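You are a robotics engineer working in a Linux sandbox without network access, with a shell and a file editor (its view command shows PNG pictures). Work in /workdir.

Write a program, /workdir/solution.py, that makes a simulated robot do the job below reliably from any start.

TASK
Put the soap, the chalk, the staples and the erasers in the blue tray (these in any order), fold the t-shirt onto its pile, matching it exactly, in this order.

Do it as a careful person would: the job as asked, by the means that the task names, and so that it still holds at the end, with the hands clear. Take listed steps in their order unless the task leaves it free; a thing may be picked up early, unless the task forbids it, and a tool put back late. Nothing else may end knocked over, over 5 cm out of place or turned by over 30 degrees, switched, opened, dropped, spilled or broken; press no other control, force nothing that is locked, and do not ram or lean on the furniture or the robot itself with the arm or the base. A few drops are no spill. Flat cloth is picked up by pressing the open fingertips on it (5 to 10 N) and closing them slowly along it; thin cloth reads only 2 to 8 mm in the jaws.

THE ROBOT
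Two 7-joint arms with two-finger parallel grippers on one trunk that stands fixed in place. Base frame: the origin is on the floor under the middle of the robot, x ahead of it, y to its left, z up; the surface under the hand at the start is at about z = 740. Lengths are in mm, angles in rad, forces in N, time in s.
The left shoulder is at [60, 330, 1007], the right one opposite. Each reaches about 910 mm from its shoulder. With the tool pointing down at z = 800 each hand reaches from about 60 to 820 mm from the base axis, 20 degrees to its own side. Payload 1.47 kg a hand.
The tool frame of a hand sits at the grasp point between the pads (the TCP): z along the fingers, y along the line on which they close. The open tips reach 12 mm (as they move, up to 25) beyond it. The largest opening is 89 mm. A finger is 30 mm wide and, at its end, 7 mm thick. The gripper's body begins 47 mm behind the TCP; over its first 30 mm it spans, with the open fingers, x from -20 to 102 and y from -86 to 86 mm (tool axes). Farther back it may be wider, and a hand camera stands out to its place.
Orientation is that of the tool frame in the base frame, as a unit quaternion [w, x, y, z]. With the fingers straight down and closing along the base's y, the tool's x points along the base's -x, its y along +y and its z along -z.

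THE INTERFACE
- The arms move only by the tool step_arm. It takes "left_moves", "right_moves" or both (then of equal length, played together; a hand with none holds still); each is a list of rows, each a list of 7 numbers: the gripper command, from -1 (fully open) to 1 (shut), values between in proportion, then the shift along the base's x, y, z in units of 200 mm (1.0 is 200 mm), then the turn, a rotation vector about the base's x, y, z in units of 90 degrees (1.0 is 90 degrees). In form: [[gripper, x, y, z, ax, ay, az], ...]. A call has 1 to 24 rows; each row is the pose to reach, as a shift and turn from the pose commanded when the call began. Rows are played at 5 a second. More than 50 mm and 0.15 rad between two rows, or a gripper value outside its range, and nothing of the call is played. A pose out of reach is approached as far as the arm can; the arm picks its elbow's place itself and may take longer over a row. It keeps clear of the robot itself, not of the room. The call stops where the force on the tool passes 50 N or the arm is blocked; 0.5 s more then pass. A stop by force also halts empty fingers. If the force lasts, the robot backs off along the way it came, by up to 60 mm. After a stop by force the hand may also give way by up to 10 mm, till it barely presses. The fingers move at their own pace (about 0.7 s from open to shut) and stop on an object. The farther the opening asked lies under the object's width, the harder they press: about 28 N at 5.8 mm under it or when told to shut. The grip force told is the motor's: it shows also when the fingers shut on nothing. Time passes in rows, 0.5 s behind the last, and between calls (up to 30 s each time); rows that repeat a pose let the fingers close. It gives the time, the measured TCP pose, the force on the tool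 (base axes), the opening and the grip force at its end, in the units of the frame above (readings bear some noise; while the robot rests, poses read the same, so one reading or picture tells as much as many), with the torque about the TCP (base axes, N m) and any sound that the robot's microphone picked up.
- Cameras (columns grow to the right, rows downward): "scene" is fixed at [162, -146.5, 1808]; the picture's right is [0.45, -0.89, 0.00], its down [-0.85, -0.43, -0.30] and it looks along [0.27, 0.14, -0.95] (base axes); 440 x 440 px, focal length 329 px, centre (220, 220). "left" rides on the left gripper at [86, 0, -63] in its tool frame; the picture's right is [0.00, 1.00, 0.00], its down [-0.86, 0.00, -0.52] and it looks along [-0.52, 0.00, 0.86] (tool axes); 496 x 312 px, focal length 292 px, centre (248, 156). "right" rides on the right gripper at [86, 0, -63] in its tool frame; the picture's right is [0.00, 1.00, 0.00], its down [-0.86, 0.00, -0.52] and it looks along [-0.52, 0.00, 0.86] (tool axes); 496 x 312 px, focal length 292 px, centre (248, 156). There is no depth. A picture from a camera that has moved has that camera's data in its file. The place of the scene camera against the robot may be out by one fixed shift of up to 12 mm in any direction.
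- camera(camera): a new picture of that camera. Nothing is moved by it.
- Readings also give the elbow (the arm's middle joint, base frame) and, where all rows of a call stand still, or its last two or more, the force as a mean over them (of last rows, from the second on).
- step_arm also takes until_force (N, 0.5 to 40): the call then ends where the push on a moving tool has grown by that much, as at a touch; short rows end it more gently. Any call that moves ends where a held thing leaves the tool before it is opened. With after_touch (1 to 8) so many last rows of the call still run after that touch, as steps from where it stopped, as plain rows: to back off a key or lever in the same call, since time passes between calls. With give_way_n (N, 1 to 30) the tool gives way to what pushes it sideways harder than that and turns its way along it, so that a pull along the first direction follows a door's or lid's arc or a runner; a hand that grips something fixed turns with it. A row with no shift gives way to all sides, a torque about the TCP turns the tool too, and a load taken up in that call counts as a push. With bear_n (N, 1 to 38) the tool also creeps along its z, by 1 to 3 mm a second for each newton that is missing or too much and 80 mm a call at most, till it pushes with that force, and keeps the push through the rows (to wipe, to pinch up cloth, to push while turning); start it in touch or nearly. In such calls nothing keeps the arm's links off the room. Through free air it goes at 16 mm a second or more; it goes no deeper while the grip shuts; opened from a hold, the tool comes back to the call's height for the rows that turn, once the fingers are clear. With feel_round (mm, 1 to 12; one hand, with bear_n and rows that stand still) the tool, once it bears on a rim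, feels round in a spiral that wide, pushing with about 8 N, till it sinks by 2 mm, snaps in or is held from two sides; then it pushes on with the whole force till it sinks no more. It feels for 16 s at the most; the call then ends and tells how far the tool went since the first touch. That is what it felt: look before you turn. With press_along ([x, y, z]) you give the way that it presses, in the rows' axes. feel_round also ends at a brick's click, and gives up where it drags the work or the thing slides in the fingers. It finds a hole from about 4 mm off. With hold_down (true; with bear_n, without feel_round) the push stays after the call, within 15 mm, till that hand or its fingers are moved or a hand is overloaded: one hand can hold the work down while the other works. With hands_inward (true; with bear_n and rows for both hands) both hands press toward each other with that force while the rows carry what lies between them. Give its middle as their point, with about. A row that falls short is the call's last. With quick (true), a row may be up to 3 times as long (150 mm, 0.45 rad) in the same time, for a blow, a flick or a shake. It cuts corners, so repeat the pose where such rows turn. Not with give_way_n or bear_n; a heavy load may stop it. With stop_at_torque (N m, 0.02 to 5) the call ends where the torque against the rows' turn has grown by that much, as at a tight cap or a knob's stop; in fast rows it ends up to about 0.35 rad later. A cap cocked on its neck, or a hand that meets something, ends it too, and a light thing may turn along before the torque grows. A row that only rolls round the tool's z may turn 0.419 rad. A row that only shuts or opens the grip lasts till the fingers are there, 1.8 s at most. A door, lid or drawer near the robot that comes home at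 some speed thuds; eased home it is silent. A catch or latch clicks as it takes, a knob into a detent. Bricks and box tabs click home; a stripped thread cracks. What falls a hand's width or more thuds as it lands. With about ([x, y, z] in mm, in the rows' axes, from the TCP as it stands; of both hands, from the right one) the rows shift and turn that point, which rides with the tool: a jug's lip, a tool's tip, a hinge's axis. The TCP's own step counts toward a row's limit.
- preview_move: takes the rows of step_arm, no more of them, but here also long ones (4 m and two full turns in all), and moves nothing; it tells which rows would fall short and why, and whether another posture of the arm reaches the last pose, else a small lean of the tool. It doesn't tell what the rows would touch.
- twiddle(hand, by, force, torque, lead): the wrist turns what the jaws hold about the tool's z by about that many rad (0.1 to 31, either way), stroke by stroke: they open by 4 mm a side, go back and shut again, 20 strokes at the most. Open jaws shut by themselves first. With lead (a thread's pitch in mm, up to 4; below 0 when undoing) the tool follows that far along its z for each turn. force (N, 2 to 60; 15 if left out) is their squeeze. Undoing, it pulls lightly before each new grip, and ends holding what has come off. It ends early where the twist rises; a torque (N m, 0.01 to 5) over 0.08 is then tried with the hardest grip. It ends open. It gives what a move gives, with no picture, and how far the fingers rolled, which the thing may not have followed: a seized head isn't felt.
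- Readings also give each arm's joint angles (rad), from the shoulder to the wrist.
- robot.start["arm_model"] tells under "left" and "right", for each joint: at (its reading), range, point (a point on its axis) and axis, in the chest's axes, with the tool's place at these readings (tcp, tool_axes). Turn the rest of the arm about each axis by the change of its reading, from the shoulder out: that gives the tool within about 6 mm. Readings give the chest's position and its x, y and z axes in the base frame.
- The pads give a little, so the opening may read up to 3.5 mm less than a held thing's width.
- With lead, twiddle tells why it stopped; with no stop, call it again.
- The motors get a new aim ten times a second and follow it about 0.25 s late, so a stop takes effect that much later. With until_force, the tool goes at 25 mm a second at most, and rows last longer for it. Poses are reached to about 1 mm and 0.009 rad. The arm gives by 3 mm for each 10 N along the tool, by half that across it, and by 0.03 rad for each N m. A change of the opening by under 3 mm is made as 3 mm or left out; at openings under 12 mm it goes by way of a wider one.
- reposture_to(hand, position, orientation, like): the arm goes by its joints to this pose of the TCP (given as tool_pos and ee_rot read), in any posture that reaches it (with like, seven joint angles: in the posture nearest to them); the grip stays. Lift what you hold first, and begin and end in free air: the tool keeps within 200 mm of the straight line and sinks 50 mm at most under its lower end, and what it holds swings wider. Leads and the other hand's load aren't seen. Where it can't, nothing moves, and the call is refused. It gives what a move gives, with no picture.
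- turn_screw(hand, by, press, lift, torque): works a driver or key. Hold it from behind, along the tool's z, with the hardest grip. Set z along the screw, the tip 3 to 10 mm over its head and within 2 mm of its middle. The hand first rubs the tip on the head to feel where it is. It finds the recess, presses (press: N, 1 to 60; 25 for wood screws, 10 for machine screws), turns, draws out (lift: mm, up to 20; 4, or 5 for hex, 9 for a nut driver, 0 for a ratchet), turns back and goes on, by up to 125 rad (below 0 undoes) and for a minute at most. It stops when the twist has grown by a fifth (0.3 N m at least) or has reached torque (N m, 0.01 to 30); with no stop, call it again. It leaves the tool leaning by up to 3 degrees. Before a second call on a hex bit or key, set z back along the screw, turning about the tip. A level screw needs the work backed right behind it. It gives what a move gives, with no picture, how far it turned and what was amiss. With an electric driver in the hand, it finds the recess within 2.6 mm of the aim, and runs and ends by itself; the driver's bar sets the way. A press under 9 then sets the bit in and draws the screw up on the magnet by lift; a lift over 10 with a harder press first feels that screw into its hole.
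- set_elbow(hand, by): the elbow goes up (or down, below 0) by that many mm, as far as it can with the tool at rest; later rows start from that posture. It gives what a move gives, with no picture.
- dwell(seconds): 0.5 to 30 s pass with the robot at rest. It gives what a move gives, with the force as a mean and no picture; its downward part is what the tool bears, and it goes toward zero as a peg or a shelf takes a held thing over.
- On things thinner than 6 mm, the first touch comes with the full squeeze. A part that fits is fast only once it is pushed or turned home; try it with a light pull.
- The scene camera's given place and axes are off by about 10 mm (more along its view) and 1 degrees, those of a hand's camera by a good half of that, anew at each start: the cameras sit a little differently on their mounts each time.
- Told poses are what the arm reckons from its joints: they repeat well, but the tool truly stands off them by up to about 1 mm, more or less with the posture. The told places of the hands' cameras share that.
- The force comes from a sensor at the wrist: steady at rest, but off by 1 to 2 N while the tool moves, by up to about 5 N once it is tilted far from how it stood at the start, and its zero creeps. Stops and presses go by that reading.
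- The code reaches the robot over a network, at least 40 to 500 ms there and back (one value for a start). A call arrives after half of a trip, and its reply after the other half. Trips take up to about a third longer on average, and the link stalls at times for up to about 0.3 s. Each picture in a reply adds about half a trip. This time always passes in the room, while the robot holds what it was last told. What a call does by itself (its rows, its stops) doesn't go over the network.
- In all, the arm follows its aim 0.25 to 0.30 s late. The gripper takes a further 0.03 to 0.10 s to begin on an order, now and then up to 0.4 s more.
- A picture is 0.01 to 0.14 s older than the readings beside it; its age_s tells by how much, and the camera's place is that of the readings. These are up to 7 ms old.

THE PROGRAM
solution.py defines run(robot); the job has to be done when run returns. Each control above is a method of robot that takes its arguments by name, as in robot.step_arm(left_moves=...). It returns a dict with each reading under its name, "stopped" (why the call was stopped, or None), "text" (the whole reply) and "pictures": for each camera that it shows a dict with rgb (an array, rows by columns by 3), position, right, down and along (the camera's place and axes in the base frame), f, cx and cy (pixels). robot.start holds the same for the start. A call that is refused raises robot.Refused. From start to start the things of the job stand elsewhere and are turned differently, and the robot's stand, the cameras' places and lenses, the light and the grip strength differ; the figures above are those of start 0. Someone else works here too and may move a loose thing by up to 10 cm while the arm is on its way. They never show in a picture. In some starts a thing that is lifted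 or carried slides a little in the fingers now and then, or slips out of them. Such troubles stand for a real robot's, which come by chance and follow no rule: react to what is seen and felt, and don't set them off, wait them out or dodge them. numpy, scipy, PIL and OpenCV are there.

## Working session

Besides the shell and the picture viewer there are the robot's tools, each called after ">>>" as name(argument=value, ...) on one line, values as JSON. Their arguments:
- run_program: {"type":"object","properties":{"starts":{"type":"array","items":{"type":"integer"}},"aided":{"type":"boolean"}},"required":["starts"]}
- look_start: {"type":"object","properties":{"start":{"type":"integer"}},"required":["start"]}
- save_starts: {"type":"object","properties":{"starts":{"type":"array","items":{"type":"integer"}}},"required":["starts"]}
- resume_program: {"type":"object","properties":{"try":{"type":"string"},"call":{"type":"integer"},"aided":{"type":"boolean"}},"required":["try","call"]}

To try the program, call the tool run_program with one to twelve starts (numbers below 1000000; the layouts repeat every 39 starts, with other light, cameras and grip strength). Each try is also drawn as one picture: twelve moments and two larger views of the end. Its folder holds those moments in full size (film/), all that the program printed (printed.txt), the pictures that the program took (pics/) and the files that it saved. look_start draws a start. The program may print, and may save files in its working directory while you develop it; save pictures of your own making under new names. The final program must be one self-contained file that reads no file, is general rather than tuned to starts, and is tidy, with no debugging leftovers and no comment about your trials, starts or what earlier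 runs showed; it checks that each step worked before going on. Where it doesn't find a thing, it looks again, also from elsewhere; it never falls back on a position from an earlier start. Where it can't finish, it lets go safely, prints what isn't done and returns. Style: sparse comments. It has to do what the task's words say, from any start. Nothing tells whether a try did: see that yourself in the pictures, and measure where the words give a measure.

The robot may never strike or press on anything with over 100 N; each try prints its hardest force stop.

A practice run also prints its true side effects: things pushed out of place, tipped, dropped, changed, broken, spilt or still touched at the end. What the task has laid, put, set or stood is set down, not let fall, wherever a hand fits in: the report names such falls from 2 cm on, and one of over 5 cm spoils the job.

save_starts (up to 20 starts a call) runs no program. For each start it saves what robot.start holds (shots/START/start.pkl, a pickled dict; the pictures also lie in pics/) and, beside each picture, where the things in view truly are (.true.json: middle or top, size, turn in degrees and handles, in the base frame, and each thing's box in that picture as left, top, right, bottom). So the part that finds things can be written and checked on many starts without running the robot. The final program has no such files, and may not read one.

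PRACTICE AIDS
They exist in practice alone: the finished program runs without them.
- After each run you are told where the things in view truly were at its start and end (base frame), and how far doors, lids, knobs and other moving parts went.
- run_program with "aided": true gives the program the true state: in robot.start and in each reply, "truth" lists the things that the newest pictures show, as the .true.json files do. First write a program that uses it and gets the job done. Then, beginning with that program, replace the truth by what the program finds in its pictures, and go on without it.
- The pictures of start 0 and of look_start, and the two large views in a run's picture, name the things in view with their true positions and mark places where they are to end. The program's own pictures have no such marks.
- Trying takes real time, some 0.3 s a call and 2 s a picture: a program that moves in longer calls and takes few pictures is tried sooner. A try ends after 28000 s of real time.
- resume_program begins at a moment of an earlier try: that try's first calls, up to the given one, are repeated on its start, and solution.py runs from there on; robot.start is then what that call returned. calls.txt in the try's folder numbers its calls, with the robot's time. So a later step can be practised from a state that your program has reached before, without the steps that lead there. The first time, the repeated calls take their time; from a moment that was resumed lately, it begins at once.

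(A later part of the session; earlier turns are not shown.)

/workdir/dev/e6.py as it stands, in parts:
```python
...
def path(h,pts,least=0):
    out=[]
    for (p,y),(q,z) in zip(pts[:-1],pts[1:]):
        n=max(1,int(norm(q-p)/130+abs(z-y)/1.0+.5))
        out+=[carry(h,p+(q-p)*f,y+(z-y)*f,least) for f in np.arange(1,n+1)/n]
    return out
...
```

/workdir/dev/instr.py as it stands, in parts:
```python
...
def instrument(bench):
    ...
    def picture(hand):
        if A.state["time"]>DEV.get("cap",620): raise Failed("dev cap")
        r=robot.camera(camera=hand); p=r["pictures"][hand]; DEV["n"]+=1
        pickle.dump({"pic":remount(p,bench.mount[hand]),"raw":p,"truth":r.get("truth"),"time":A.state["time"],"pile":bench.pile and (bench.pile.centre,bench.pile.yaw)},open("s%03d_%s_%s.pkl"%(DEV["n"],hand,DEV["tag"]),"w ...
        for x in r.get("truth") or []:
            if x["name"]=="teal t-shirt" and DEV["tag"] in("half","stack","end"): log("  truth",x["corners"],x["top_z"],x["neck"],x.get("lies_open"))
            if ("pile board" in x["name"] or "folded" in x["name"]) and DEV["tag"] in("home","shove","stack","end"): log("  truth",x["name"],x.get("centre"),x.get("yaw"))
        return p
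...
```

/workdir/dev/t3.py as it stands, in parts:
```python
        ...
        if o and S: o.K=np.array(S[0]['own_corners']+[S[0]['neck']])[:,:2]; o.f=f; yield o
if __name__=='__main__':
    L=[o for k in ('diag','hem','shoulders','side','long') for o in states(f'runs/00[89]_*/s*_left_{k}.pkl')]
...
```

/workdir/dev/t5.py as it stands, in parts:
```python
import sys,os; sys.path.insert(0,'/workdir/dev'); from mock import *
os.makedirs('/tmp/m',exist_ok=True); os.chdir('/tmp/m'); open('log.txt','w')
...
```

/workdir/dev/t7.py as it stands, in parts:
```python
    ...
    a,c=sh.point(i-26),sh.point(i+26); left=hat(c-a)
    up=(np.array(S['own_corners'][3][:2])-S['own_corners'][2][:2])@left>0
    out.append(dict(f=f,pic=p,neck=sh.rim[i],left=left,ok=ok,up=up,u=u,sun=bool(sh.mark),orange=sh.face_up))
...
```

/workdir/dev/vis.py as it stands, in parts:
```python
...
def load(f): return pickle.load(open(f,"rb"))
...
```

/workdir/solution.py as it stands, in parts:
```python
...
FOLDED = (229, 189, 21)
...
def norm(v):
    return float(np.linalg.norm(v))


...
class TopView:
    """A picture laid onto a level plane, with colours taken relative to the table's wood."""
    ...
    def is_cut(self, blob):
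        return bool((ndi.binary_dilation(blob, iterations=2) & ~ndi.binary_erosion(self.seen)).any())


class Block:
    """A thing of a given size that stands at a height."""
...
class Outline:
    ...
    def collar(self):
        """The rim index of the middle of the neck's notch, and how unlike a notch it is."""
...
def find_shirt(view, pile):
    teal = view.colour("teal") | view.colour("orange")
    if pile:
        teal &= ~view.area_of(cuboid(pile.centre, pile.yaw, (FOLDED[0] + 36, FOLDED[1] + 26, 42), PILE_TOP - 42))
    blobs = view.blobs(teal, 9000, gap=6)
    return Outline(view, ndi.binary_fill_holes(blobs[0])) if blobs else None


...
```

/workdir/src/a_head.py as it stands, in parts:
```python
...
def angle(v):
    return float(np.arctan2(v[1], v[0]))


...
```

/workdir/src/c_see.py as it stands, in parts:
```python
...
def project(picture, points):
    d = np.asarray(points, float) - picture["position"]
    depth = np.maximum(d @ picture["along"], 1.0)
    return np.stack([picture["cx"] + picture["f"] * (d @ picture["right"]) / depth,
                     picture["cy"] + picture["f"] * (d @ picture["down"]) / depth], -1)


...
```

```bash
cd /workdir; cat > dev/pv.py <<'EOF'
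# pv.py out run_dirs... : ortho view of the last top picture of the pile, in the true pile frame
import sys,glob,re,pickle,numpy as np,cv2
sys.path.insert(0,'/workdir/dev'); from vis import project
def view(f,z=812,mm=0.75,half=(165,140),lab=''):
    d=pickle.load(open(f,'rb')); p=d['pic']; T=d['truth'] or []
    P=[x for x in T if x['name'].startswith('folded') and 'centre' in x and x['centre'][2]>770]
    c,yaw=(np.array(P[0]['centre'][:2]),np.radians(P[0]['yaw']+90)) if P else d['pile']
    u=np.array([np.cos(yaw),np.sin(yaw)]); l=np.array([-u[1],u[0]])
    A,B=np.meshgrid(half[0]-(np.arange(int(2*half[0]/mm))+.5)*mm,half[1]-(np.arange(int(2*half[1]/mm))+.5)*mm,indexing='ij')
    xy=c+A[...,None]*u+B[...,None]*l
    uv=project(p,np.dstack([xy,np.full(A.shape,z)])).astype(np.float32)-.5
    im=cv2.remap(p['rgb'],uv[...,0],uv[...,1],cv2.INTER_CUBIC)[:,:,::-1].copy()
    im=cv2.convertScaleAbs(im,alpha=1.5)
    px=lambda a,b:(int((half[1]-b)/mm),int((half[0]-a)/mm))
    cv2.rectangle(im,px(114.5,94.5),px(-114.5,-94.5),(0,255,255),1)
    S=[x for x in T if x['name']=='teal t-shirt']; txt=''
    if S:
        S=S[0]; L=[]
        for q in S['corners']+[S['neck']]:
            a,b=(np.array(q[:2])-c)@u,(np.array(q[:2])-c)@l; cv2.circle(im,px(a,b),3,(0,0,255),-1); L.append((round(a),round(b),int(q[2])))
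        for q in S['own_corners']:
            a,b=(np.array(q[:2])-c)@u,(np.array(q[:2])-c)@l; cv2.circle(im,px(a,b),3,(255,0,255),1)
        txt=' z%d'%S['top_z']; print(lab,sorted(L[:4]),L[4],txt,S['lies_open'])
    cv2.putText(im,lab+txt,(3,14),0,.5,(255,255,255),1); return im
if __name__=='__main__':
    ims=[]
    for r in sys.argv[2:]:
        fs=[r] if r.endswith('pkl') else sorted(glob.glob(r+'/*_end.pkl'))[:1]
        for f in fs: ims.append(view(f,lab=f.split('runs/')[-1].replace('start','').replace('_left','')[:-4]))
    n=min(len(ims),4 if len(ims)<=8 else 5); ims+=[ims[0]*0]*(-len(ims)%n)
    cv2.imwrite(sys.argv[1],np.vstack([np.hstack(ims[i:i+n]) for i in range(0,len(ims),n)]))
EOF
python3 dev/pv.py v/a.png runs/017_start*
```

```text
017_0/s029_end [(-103, -91, 820), (-100, 95, 814), (95, -100, 811), (97, 89, 795)] (103, -4, 791)  z830 0.29
017_14/s030_end [(-114, -68, 812), (-112, 69, 830), (97, -78, 809), (104, 101, 794)] (102, 5, 791)  z838 0.26
017_17/s033_end [(-120, -75, 806), (-88, 75, 822), (92, -109, 806), (98, 94, 815)] (105, -17, 791)  z844 0.28
017_18/s040_end [(-121, -73, 806), (-117, 52, 832), (96, -77, 803), (109, 83, 811)] (108, 7, 793)  z840 0.26
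017_23/s029_end [(-114, -54, 805), (-108, 73, 821), (102, -76, 811), (107, 101, 791)] (102, 7, 793)  z838 0.25
017_3/s038_end [(-110, 104, 769), (-96, -70, 810), (87, 102, 800), (110, -77, 811)] (99, -21, 794)  z837 0.28
017_7/s030_end [(-110, 71, 819), (-107, -89, 812), (93, -101, 806), (100, 90, 794)] (101, -3, 791)  z832 0.28
017_9/s035_end [(-119, -57, 811), (-97, 70, 828), (99, 96, 814), (122, -57, 790)] (108, -4, 791)  z840 0.25
```

View /workdir/v/a.png

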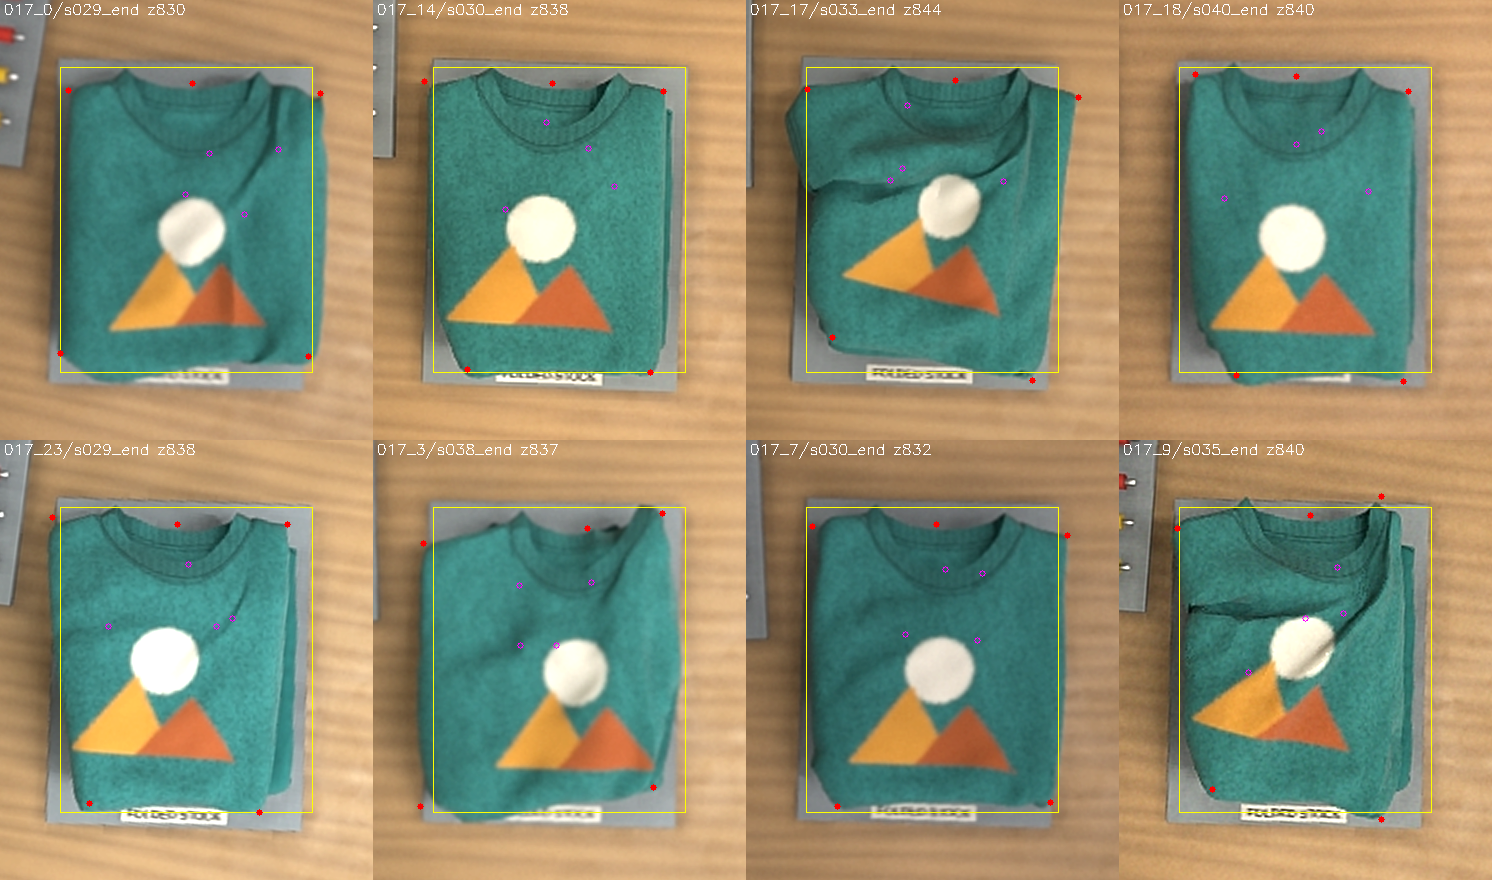

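```bash
cd /workdir; ls runs/017_start0/*.pkl runs/017_start11/*.pkl | xargs -n1 basename | tr '\n' ' ' | sed 's/_left//g;s/.pkl//g'; python3 dev/vis.py v/a.png 1.5 5 runs/017_start0/s02[0-5]*.pkl runs/017_start3/s0{20,21,22}*.pkl runs/017_start11/s02[0-5]*.pkl
```

```text
s001_survey s002_survey s003_survey s004_survey s005_survey s006_survey s007_right_erasers s008_right_erasers s009_right_staples s010_right_staples s011_chalk s012_chalk s013_soap s014_soap s015_soap s016_home s017_home s018_long s019_long s020_diag s021_shoulders s022_shoulders s023_shoulders s024_half s025_shove s026_half s027_stack s028_stack s029_end s001_survey s002_survey s003_survey s004_survey s005_survey s006_survey s007_erasers s008_erasers s009_staples s010_staples s011_chalk s012_chalk s013_soap s014_soap s015_soap s016_home s017_home s018_long s019_diag s020_shoulders s021_shoulders s022_shoulders s023_shoulders s024_shoulders s025_shoulders s026_long s027_diag s028_long s029_long s030_long s031_long s032_diag s033_shoulders s034_shoulders s035_shoulders 
```

View /workdir/v/a.png

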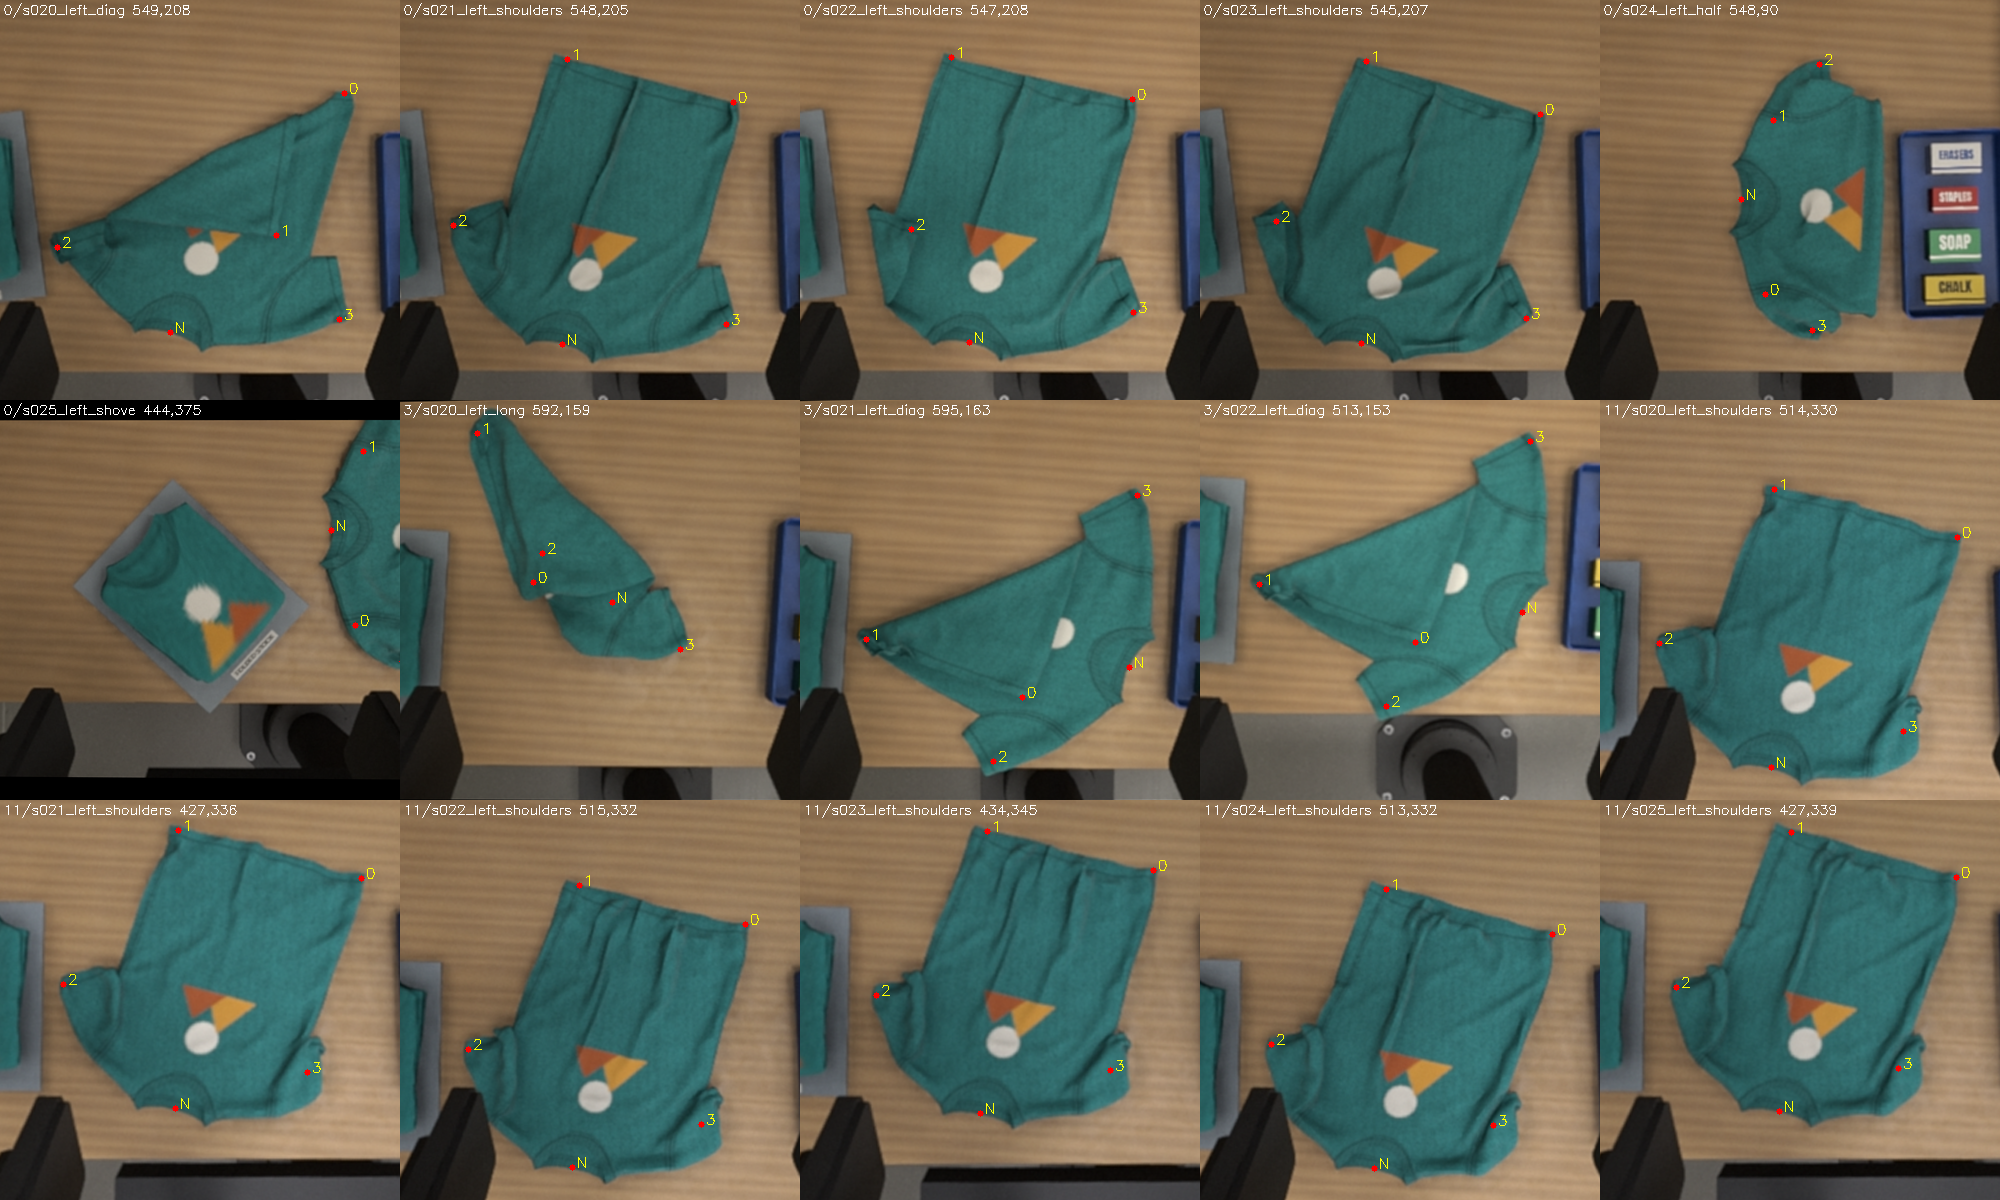

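```bash
cd /workdir; python3 dev/vis.py v/a.png 2 7 $(ls runs/017_start1/*.pkl | sed -n '/home/,$p' | tail -n +2 | head -21) $(ls runs/017_start18/*.pkl | sed -n '/home/,$p' | tail -n +2 | head -14)
```

```text
(no output)
```

View /workdir/v/a.png

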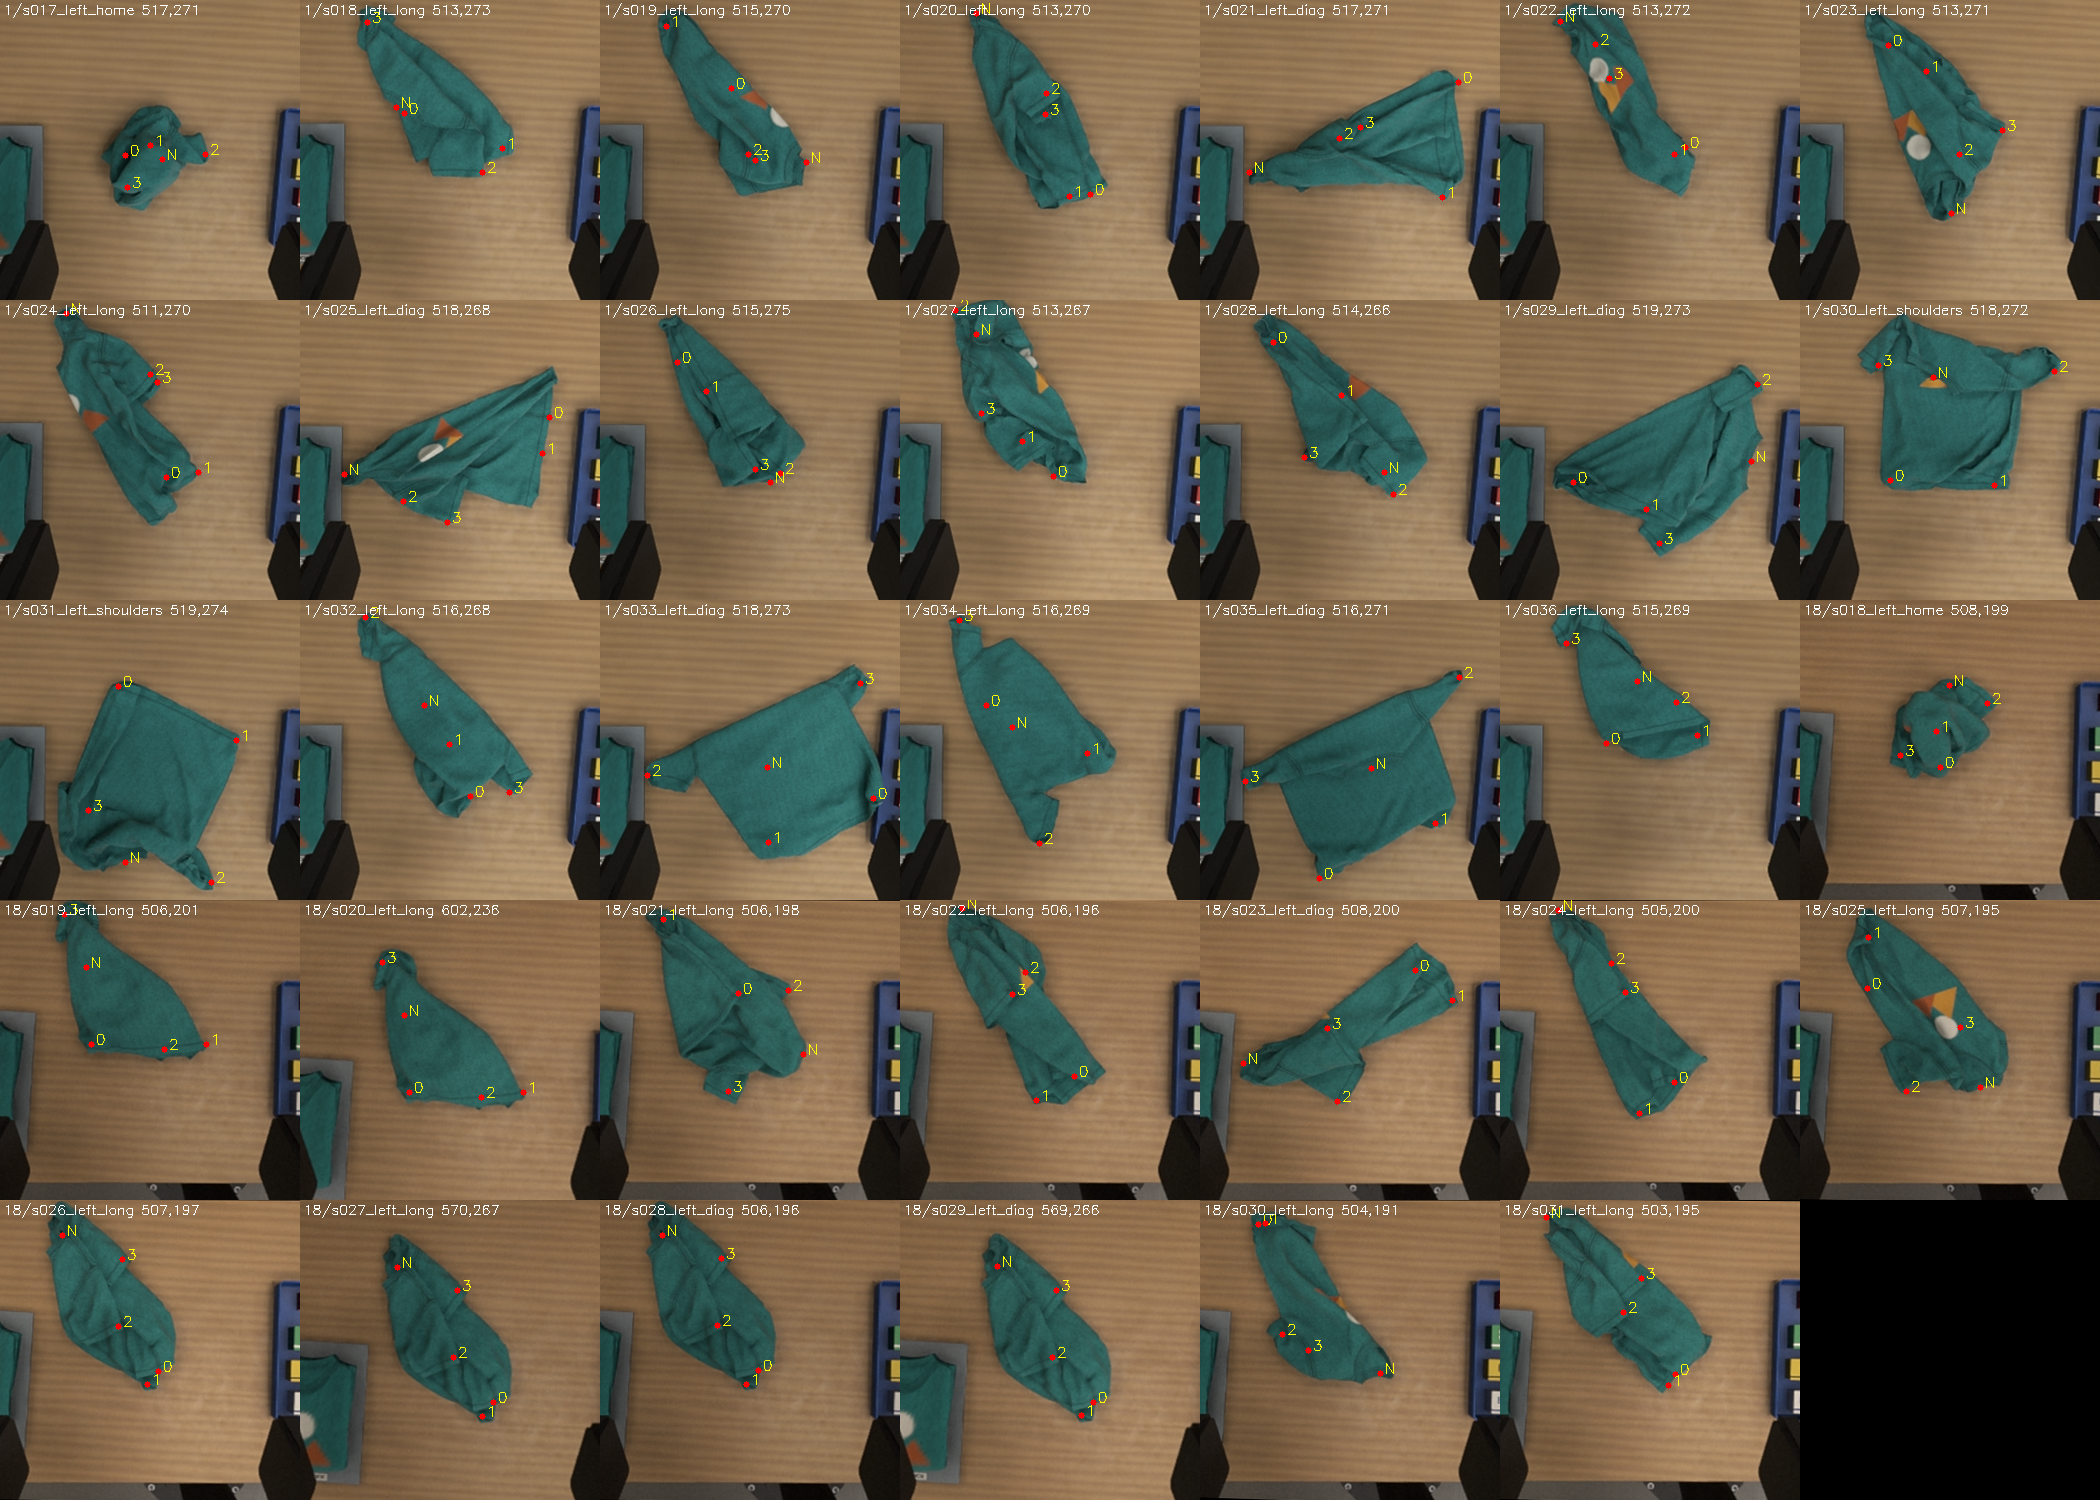

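```bash
cd /workdir; F=""; for s in 0 7 14 18 23 3 9 17 19; do F="$F $(ls runs/017_start$s/*_half.pkl | tail -1)"; done; python3 dev/vis.py v/a.png 1.25 5 $F
cat > dev/t11.py <<'EOF'
import sys,glob,pickle
exec(open('/workdir/solution.py').read())
R=[]
for f in sorted(glob.glob('/workdir/runs/01[07]_*/s0*_left_*.pkl')):
    if not any(t in f for t in('diag','shoulders','hem','long')): continue
    d=pickle.load(open(f,'rb')); S=[x for x in d['truth'] or [] if x['name']=='teal t-shirt']
    if not S or not d.get('pile'): continue
    S=S[0]; p=d['pic']; c=p["position"]+p["along"]*(745-p["position"][2])/p["along"][2]
    v=TopView(p,c,420); s=find_shirt(v,Block(*d['pile'],FOLDED,768))
    if not s or v.is_cut(s.cloth): continue
    R.append((f,s.rim,s.normal,s.area,S,s.collar(),len(s.hills)))
pickle.dump(R,open('/tmp/rims.pkl','wb')); print(len(R))
for lo,hi in((0,.8),(.8,1),(1,1.2),(1.2,1.4),(1.4,1.55),(1.55,1.7),(1.7,2)):
    r=[(norm(x[1][x[5][0]]-x[4]['neck'][:2])<25,int(x[3]/1000)) for x in R if lo<=x[5][1]<hi and x[3]>55000]
    print(lo,hi,len(r),sum(a for a,_ in r),r if lo>=1 else '')
EOF
python3 dev/t11.py
```

```text
289
0 0.8 71 71 
0.8 1 17 17 
1 1.2 17 17 [(True, 71), (True, 71), (True, 115), (True, 77), (True, 122), (True, 130), (True, 128), (True, 99), (True, 99), (True, 112), (True, 112), (True, 112), (True, 103), (True, 102), (True, 103), (True, 103), (True, 56)]
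1.2 1.4 14 13 [(True, 112), (True, 112), (True, 111), (True, 115), (True, 109), (True, 109), (True, 113), (True, 119), (True, 119), (True, 119), (True, 93), (True, 93), (True, 133), (False, 65)]
1.4 1.55 11 7 [(False, 56), (True, 114), (True, 114), (False, 58), (True, 59), (True, 110), (True, 110), (True, 110), (True, 61), (False, 59), (False, 59)]
1.55 1.7 9 5 [(True, 110), (True, 110), (True, 113), (True, 113), (False, 56), (False, 56), (False, 55), (False, 87), (True, 92)]
1.7 2 17 6 [(True, 75), (False, 60), (False, 58), (True, 77), (False, 72), (True, 115), (True, 115), (False, 72), (True, 56), (True, 68), (False, 56), (False, 55), (False, 55), (False, 60), (False, 79), (False, 127), (False, 57)]
```

View /workdir/v/a.png

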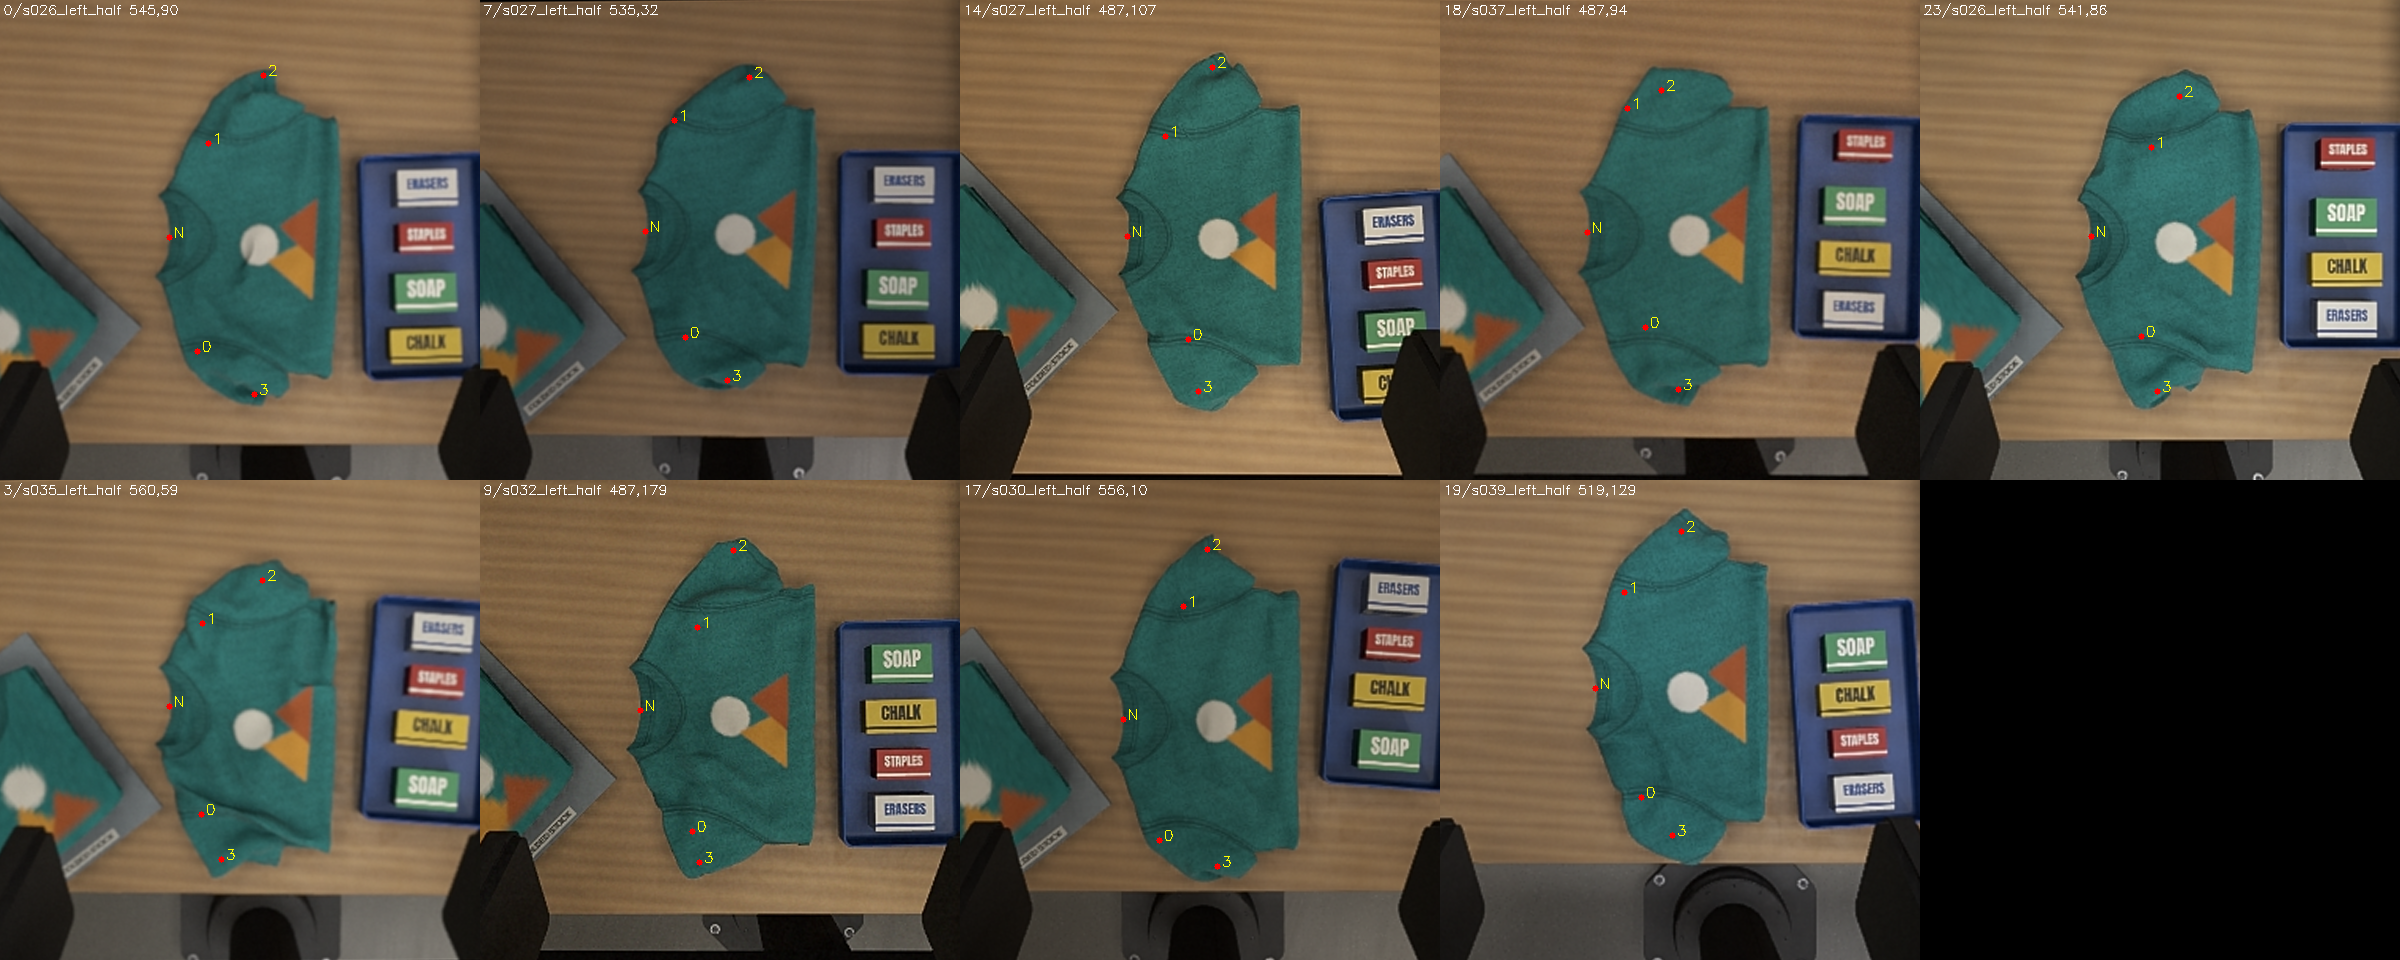

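```bash
cd /workdir; cat > dev/t12.py <<'EOF'
import pickle,numpy as np
R=pickle.load(open('/tmp/rims.pkl','rb'))
def hem(r):
    rim=r@[1,1j]; i,k=np.arange(len(rim))[:,None],np.arange(58,82)
    on=lambda j: rim[j%len(rim)]
    a,b=on(i-k),on(i+k); chord=(b-a)/abs(b-a)
    tr=[(abs(b-a)-285)/22]
    tr+=[((on(i+j*k//3)-a)/chord).imag/9 for j in(-2,0,2)]
    for n in(20,50,85):
        tr+=[(np.angle((on(i+k+n)-b)/chord)-1.53)/.2,(np.angle((a-on(i-k-n))/chord)+1.53)/.2]
    u=np.sqrt(np.mean(np.square(tr),0)); m,q=np.unravel_index(u.argmin(),u.shape)
    return m,k[q],u.min()
out=[]
for f,r,n,area,S,col,h in R:
    m,k,u=hem(r); H=np.array(S['own_corners'])[:2,:2]; E=r[[(m-k)%len(r),(m+k)%len(r)]]
    e=min(np.linalg.norm(E-H,axis=1).max(),np.linalg.norm(E[::-1]-H,axis=1).max())
    out.append((u,e,area,col[1],f))
for lo,hi in((0,.5),(.5,.8),(.8,1),(1,1.2),(1.2,1.4),(1.4,1.7),(1.7,2)):
    r=[x for x in out if lo<=x[0]<hi]; print(lo,hi,len(r),sum(x[1]<45 for x in r),[(int(x[1]),int(x[2]/1000),x[4][18:-4].replace('start','').replace('_left','')) for x in r if x[3]>1.4 and hi<1.8])
EOF
python3 dev/t12.py; sed -n 1,30p runs/017_start19/log.txt | cut -c1-250
```

```text
0 0.5 23 23 []
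0.5 0.8 15 15 [(9, 127, '37/s034_shoulders')]
0.8 1 12 9 [(20, 109, '7/s041_shoulders'), (24, 89, '1/s030_shoulders'), (7, 97, '1/s031_shoulders')]
1 1.2 15 7 [(15, 75, '0/s044_diag'), (58, 113, '17/s023_hemaway'), (55, 113, '17/s025_hemaway'), (16, 84, '17/s029_diag'), (423, 75, '18/s019_long'), (420, 70, '18/s038_diag'), (29, 117, '23/s030_shoulders'), (246, 57, '0/s018_long'), (103, 69, '1/s025_diag'), (45, 91, '1/s035_diag'), (48, 79, '37/s028_shoulders')]
1.2 1.4 9 5 [(24, 76, '1/s019_long'), (32, 67, '17/s028_long'), (61, 72, '17/s031_diag'), (21, 68, '17/s034_diag'), (431, 73, '7/s022_long'), (33, 104, '7/s045_shoulders'), (417, 71, '7/s021_long')]
1.4 1.7 46 26 [(36, 111, '1/s024_shoulders'), (36, 111, '1/s025_shoulders'), (55, 116, '1/s032_shoulders'), (55, 116, '1/s033_hemto'), (233, 50, '14/s020_long'), (17, 73, '14/s029_diag'), (16, 72, '14/s030_long'), (24, 115, '14/s034_shoulders'), (24, 115, '14/s035_hemaway'), (26, 114, '14/s038_shoulders'), (26, 114, '14/s039_shoulders'), (201, 48, '17/s018_long'), (67, 63, '17/s026_long'), (331, 54, '18/s029_long'), (364, 100, '18/s032_shoulders'), (365, 100, '18/s034_shoulders'), (15, 58, '1/s021_diag'), (296, 56, '1/s023_long'), (253, 99, '1/s033_diag'), (8, 77, '11/s027_diag'), (306, 83, '11/s033_shoulders'), (217, 49, '17/s022_long'), (22, 49, '18/s020_long'), (323, 65, '18/s025_long'), (30, 60, '37/s026_diag'), (59, 87, '37/s027_shoulders'), (231, 45, '37/s031_long'), (348, 107, '37/s035_shoulders')]
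1.7 2 33 7 []
[0|0] {'slow': 1, 'shoulder': 58, 'bite': 60, 'line': 88, 'pitch': 1.0, 'travel': 260}
[42|30] mount [  1.75   2.22 -11.76   0.     0.    -0.  ] edge 337.3755304598362 pile [572.28 608.43] 0.08823036418111709 tray [530.17 -84.96] 0.06238281277002922
[90|67] erasers -> [436.46 -90.48]
[118|88] staples -> [494.35 -86.86]
[147|108] chalk -> [550.24 -83.37]
[158|116]    repost left True [1.18, -0.663, -1.244, 2.313, -0.691, 1.171, -1.532] [1.358, -1.031, -1.307, 2.297, -0.998, 1.393, -1.323]
[176|127]   STOP None ['left hand out of reach, approached as far as the arm can: row 15 (row 15: joint 1 at its end (1 is at the shoulder); short by 35.0 mm and 0.052 rad)'] [('l', [584.0, -57.0, 787.0], [3.06, -1.443, -1.595, 1.265, -1.443, 1.583, 
[191|137] soap -> None
[208|151]    repost left True [1.494, -1.381, -1.189, 2.244, -1.18, 1.744, -1.183] [1.466, -1.333, -1.246, 2.274, -1.18, 1.658, -1.197]
[225|162]   STOP None ['left hand out of reach, approached as far as the arm can: row 15 (row 15: joint 1 at its end (1 is at the shoulder); short by 31.0 mm and 0.052 rad)'] [('l', [579.0, -60.0, 789.0], [3.06, -1.426, -1.613, 1.283, -1.426, 1.571, 
[240|171] soap -> None
[255|185]    repost left True [1.492, -1.346, -1.194, 2.238, -1.155, 1.714, -1.171] [1.461, -1.3, -1.255, 2.269, -1.159, 1.628, -1.189]
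[269|196]   STOP None ['left hand out of reach, approached as far as the arm can: row 15 (row 15: joint 1 at its end (1 is at the shoulder); short by 31.0 mm and 0.052 rad)'] [('l', [579.0, -60.0, 788.0], [3.058, -1.457, -1.574, 1.281, -1.464, 1.593,
[283|205] soap -> None
[294|213]    repost left True [2.217, -0.414, -1.107, 1.644, -0.852, 1.435, 1.108] [0.052, -0.168, 0.637, 1.698, -0.264, 1.162, 0.754]
[328|236] soap -> [602.43 -80.4 ]
[333|239] missing []
[341|247]    repost left True [0.754, -0.358, -1.189, 1.815, -0.099, 0.976, -0.461] [0.103, -0.136, -0.695, 1.813, 0.255, 0.99, -0.7]
[342|247]   truth folded teal t-shirt [575.0, 610.0, 779.0] -85.0
[342|247]   truth folded teal t-shirt [587.0, 617.0, 758.0] -88.0
[342|247]   truth pile board [572.0, 614.0, 744.0] -86.0
[342|247] home [570.16 612.09] 0.06115022814705553 pile [572.13 608.55] 0.07615022814705552
[347|250]    collar [584. 224.] 1.38 area 28256 hills 0
[394|258]    bear l:[711, 172, 747] F[0.0, 1.0, 6.4] o3.2
[577|271] long -> [837.38 425.18]
[615|283]    bear l:[555, 183, 743] F[0.0, 1.1, 7.7] o3.2
[725|296] long -> [837.38 425.18]
[782|310]    bear l:[840, 425, 750] F[-2.4, -1.6, 7.4] o3.2 r:[461, 152, 744] F[1.3, 1.4, 7.3] o2.8
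[845|316]    unti l:[311, 431, 1028] F[-0.1, -1.8, 0.3] o3.2 r:[350, -62, 1029] F[-0.3, 2.4, -0.4] o2.8
[905|324] diag -> None
```

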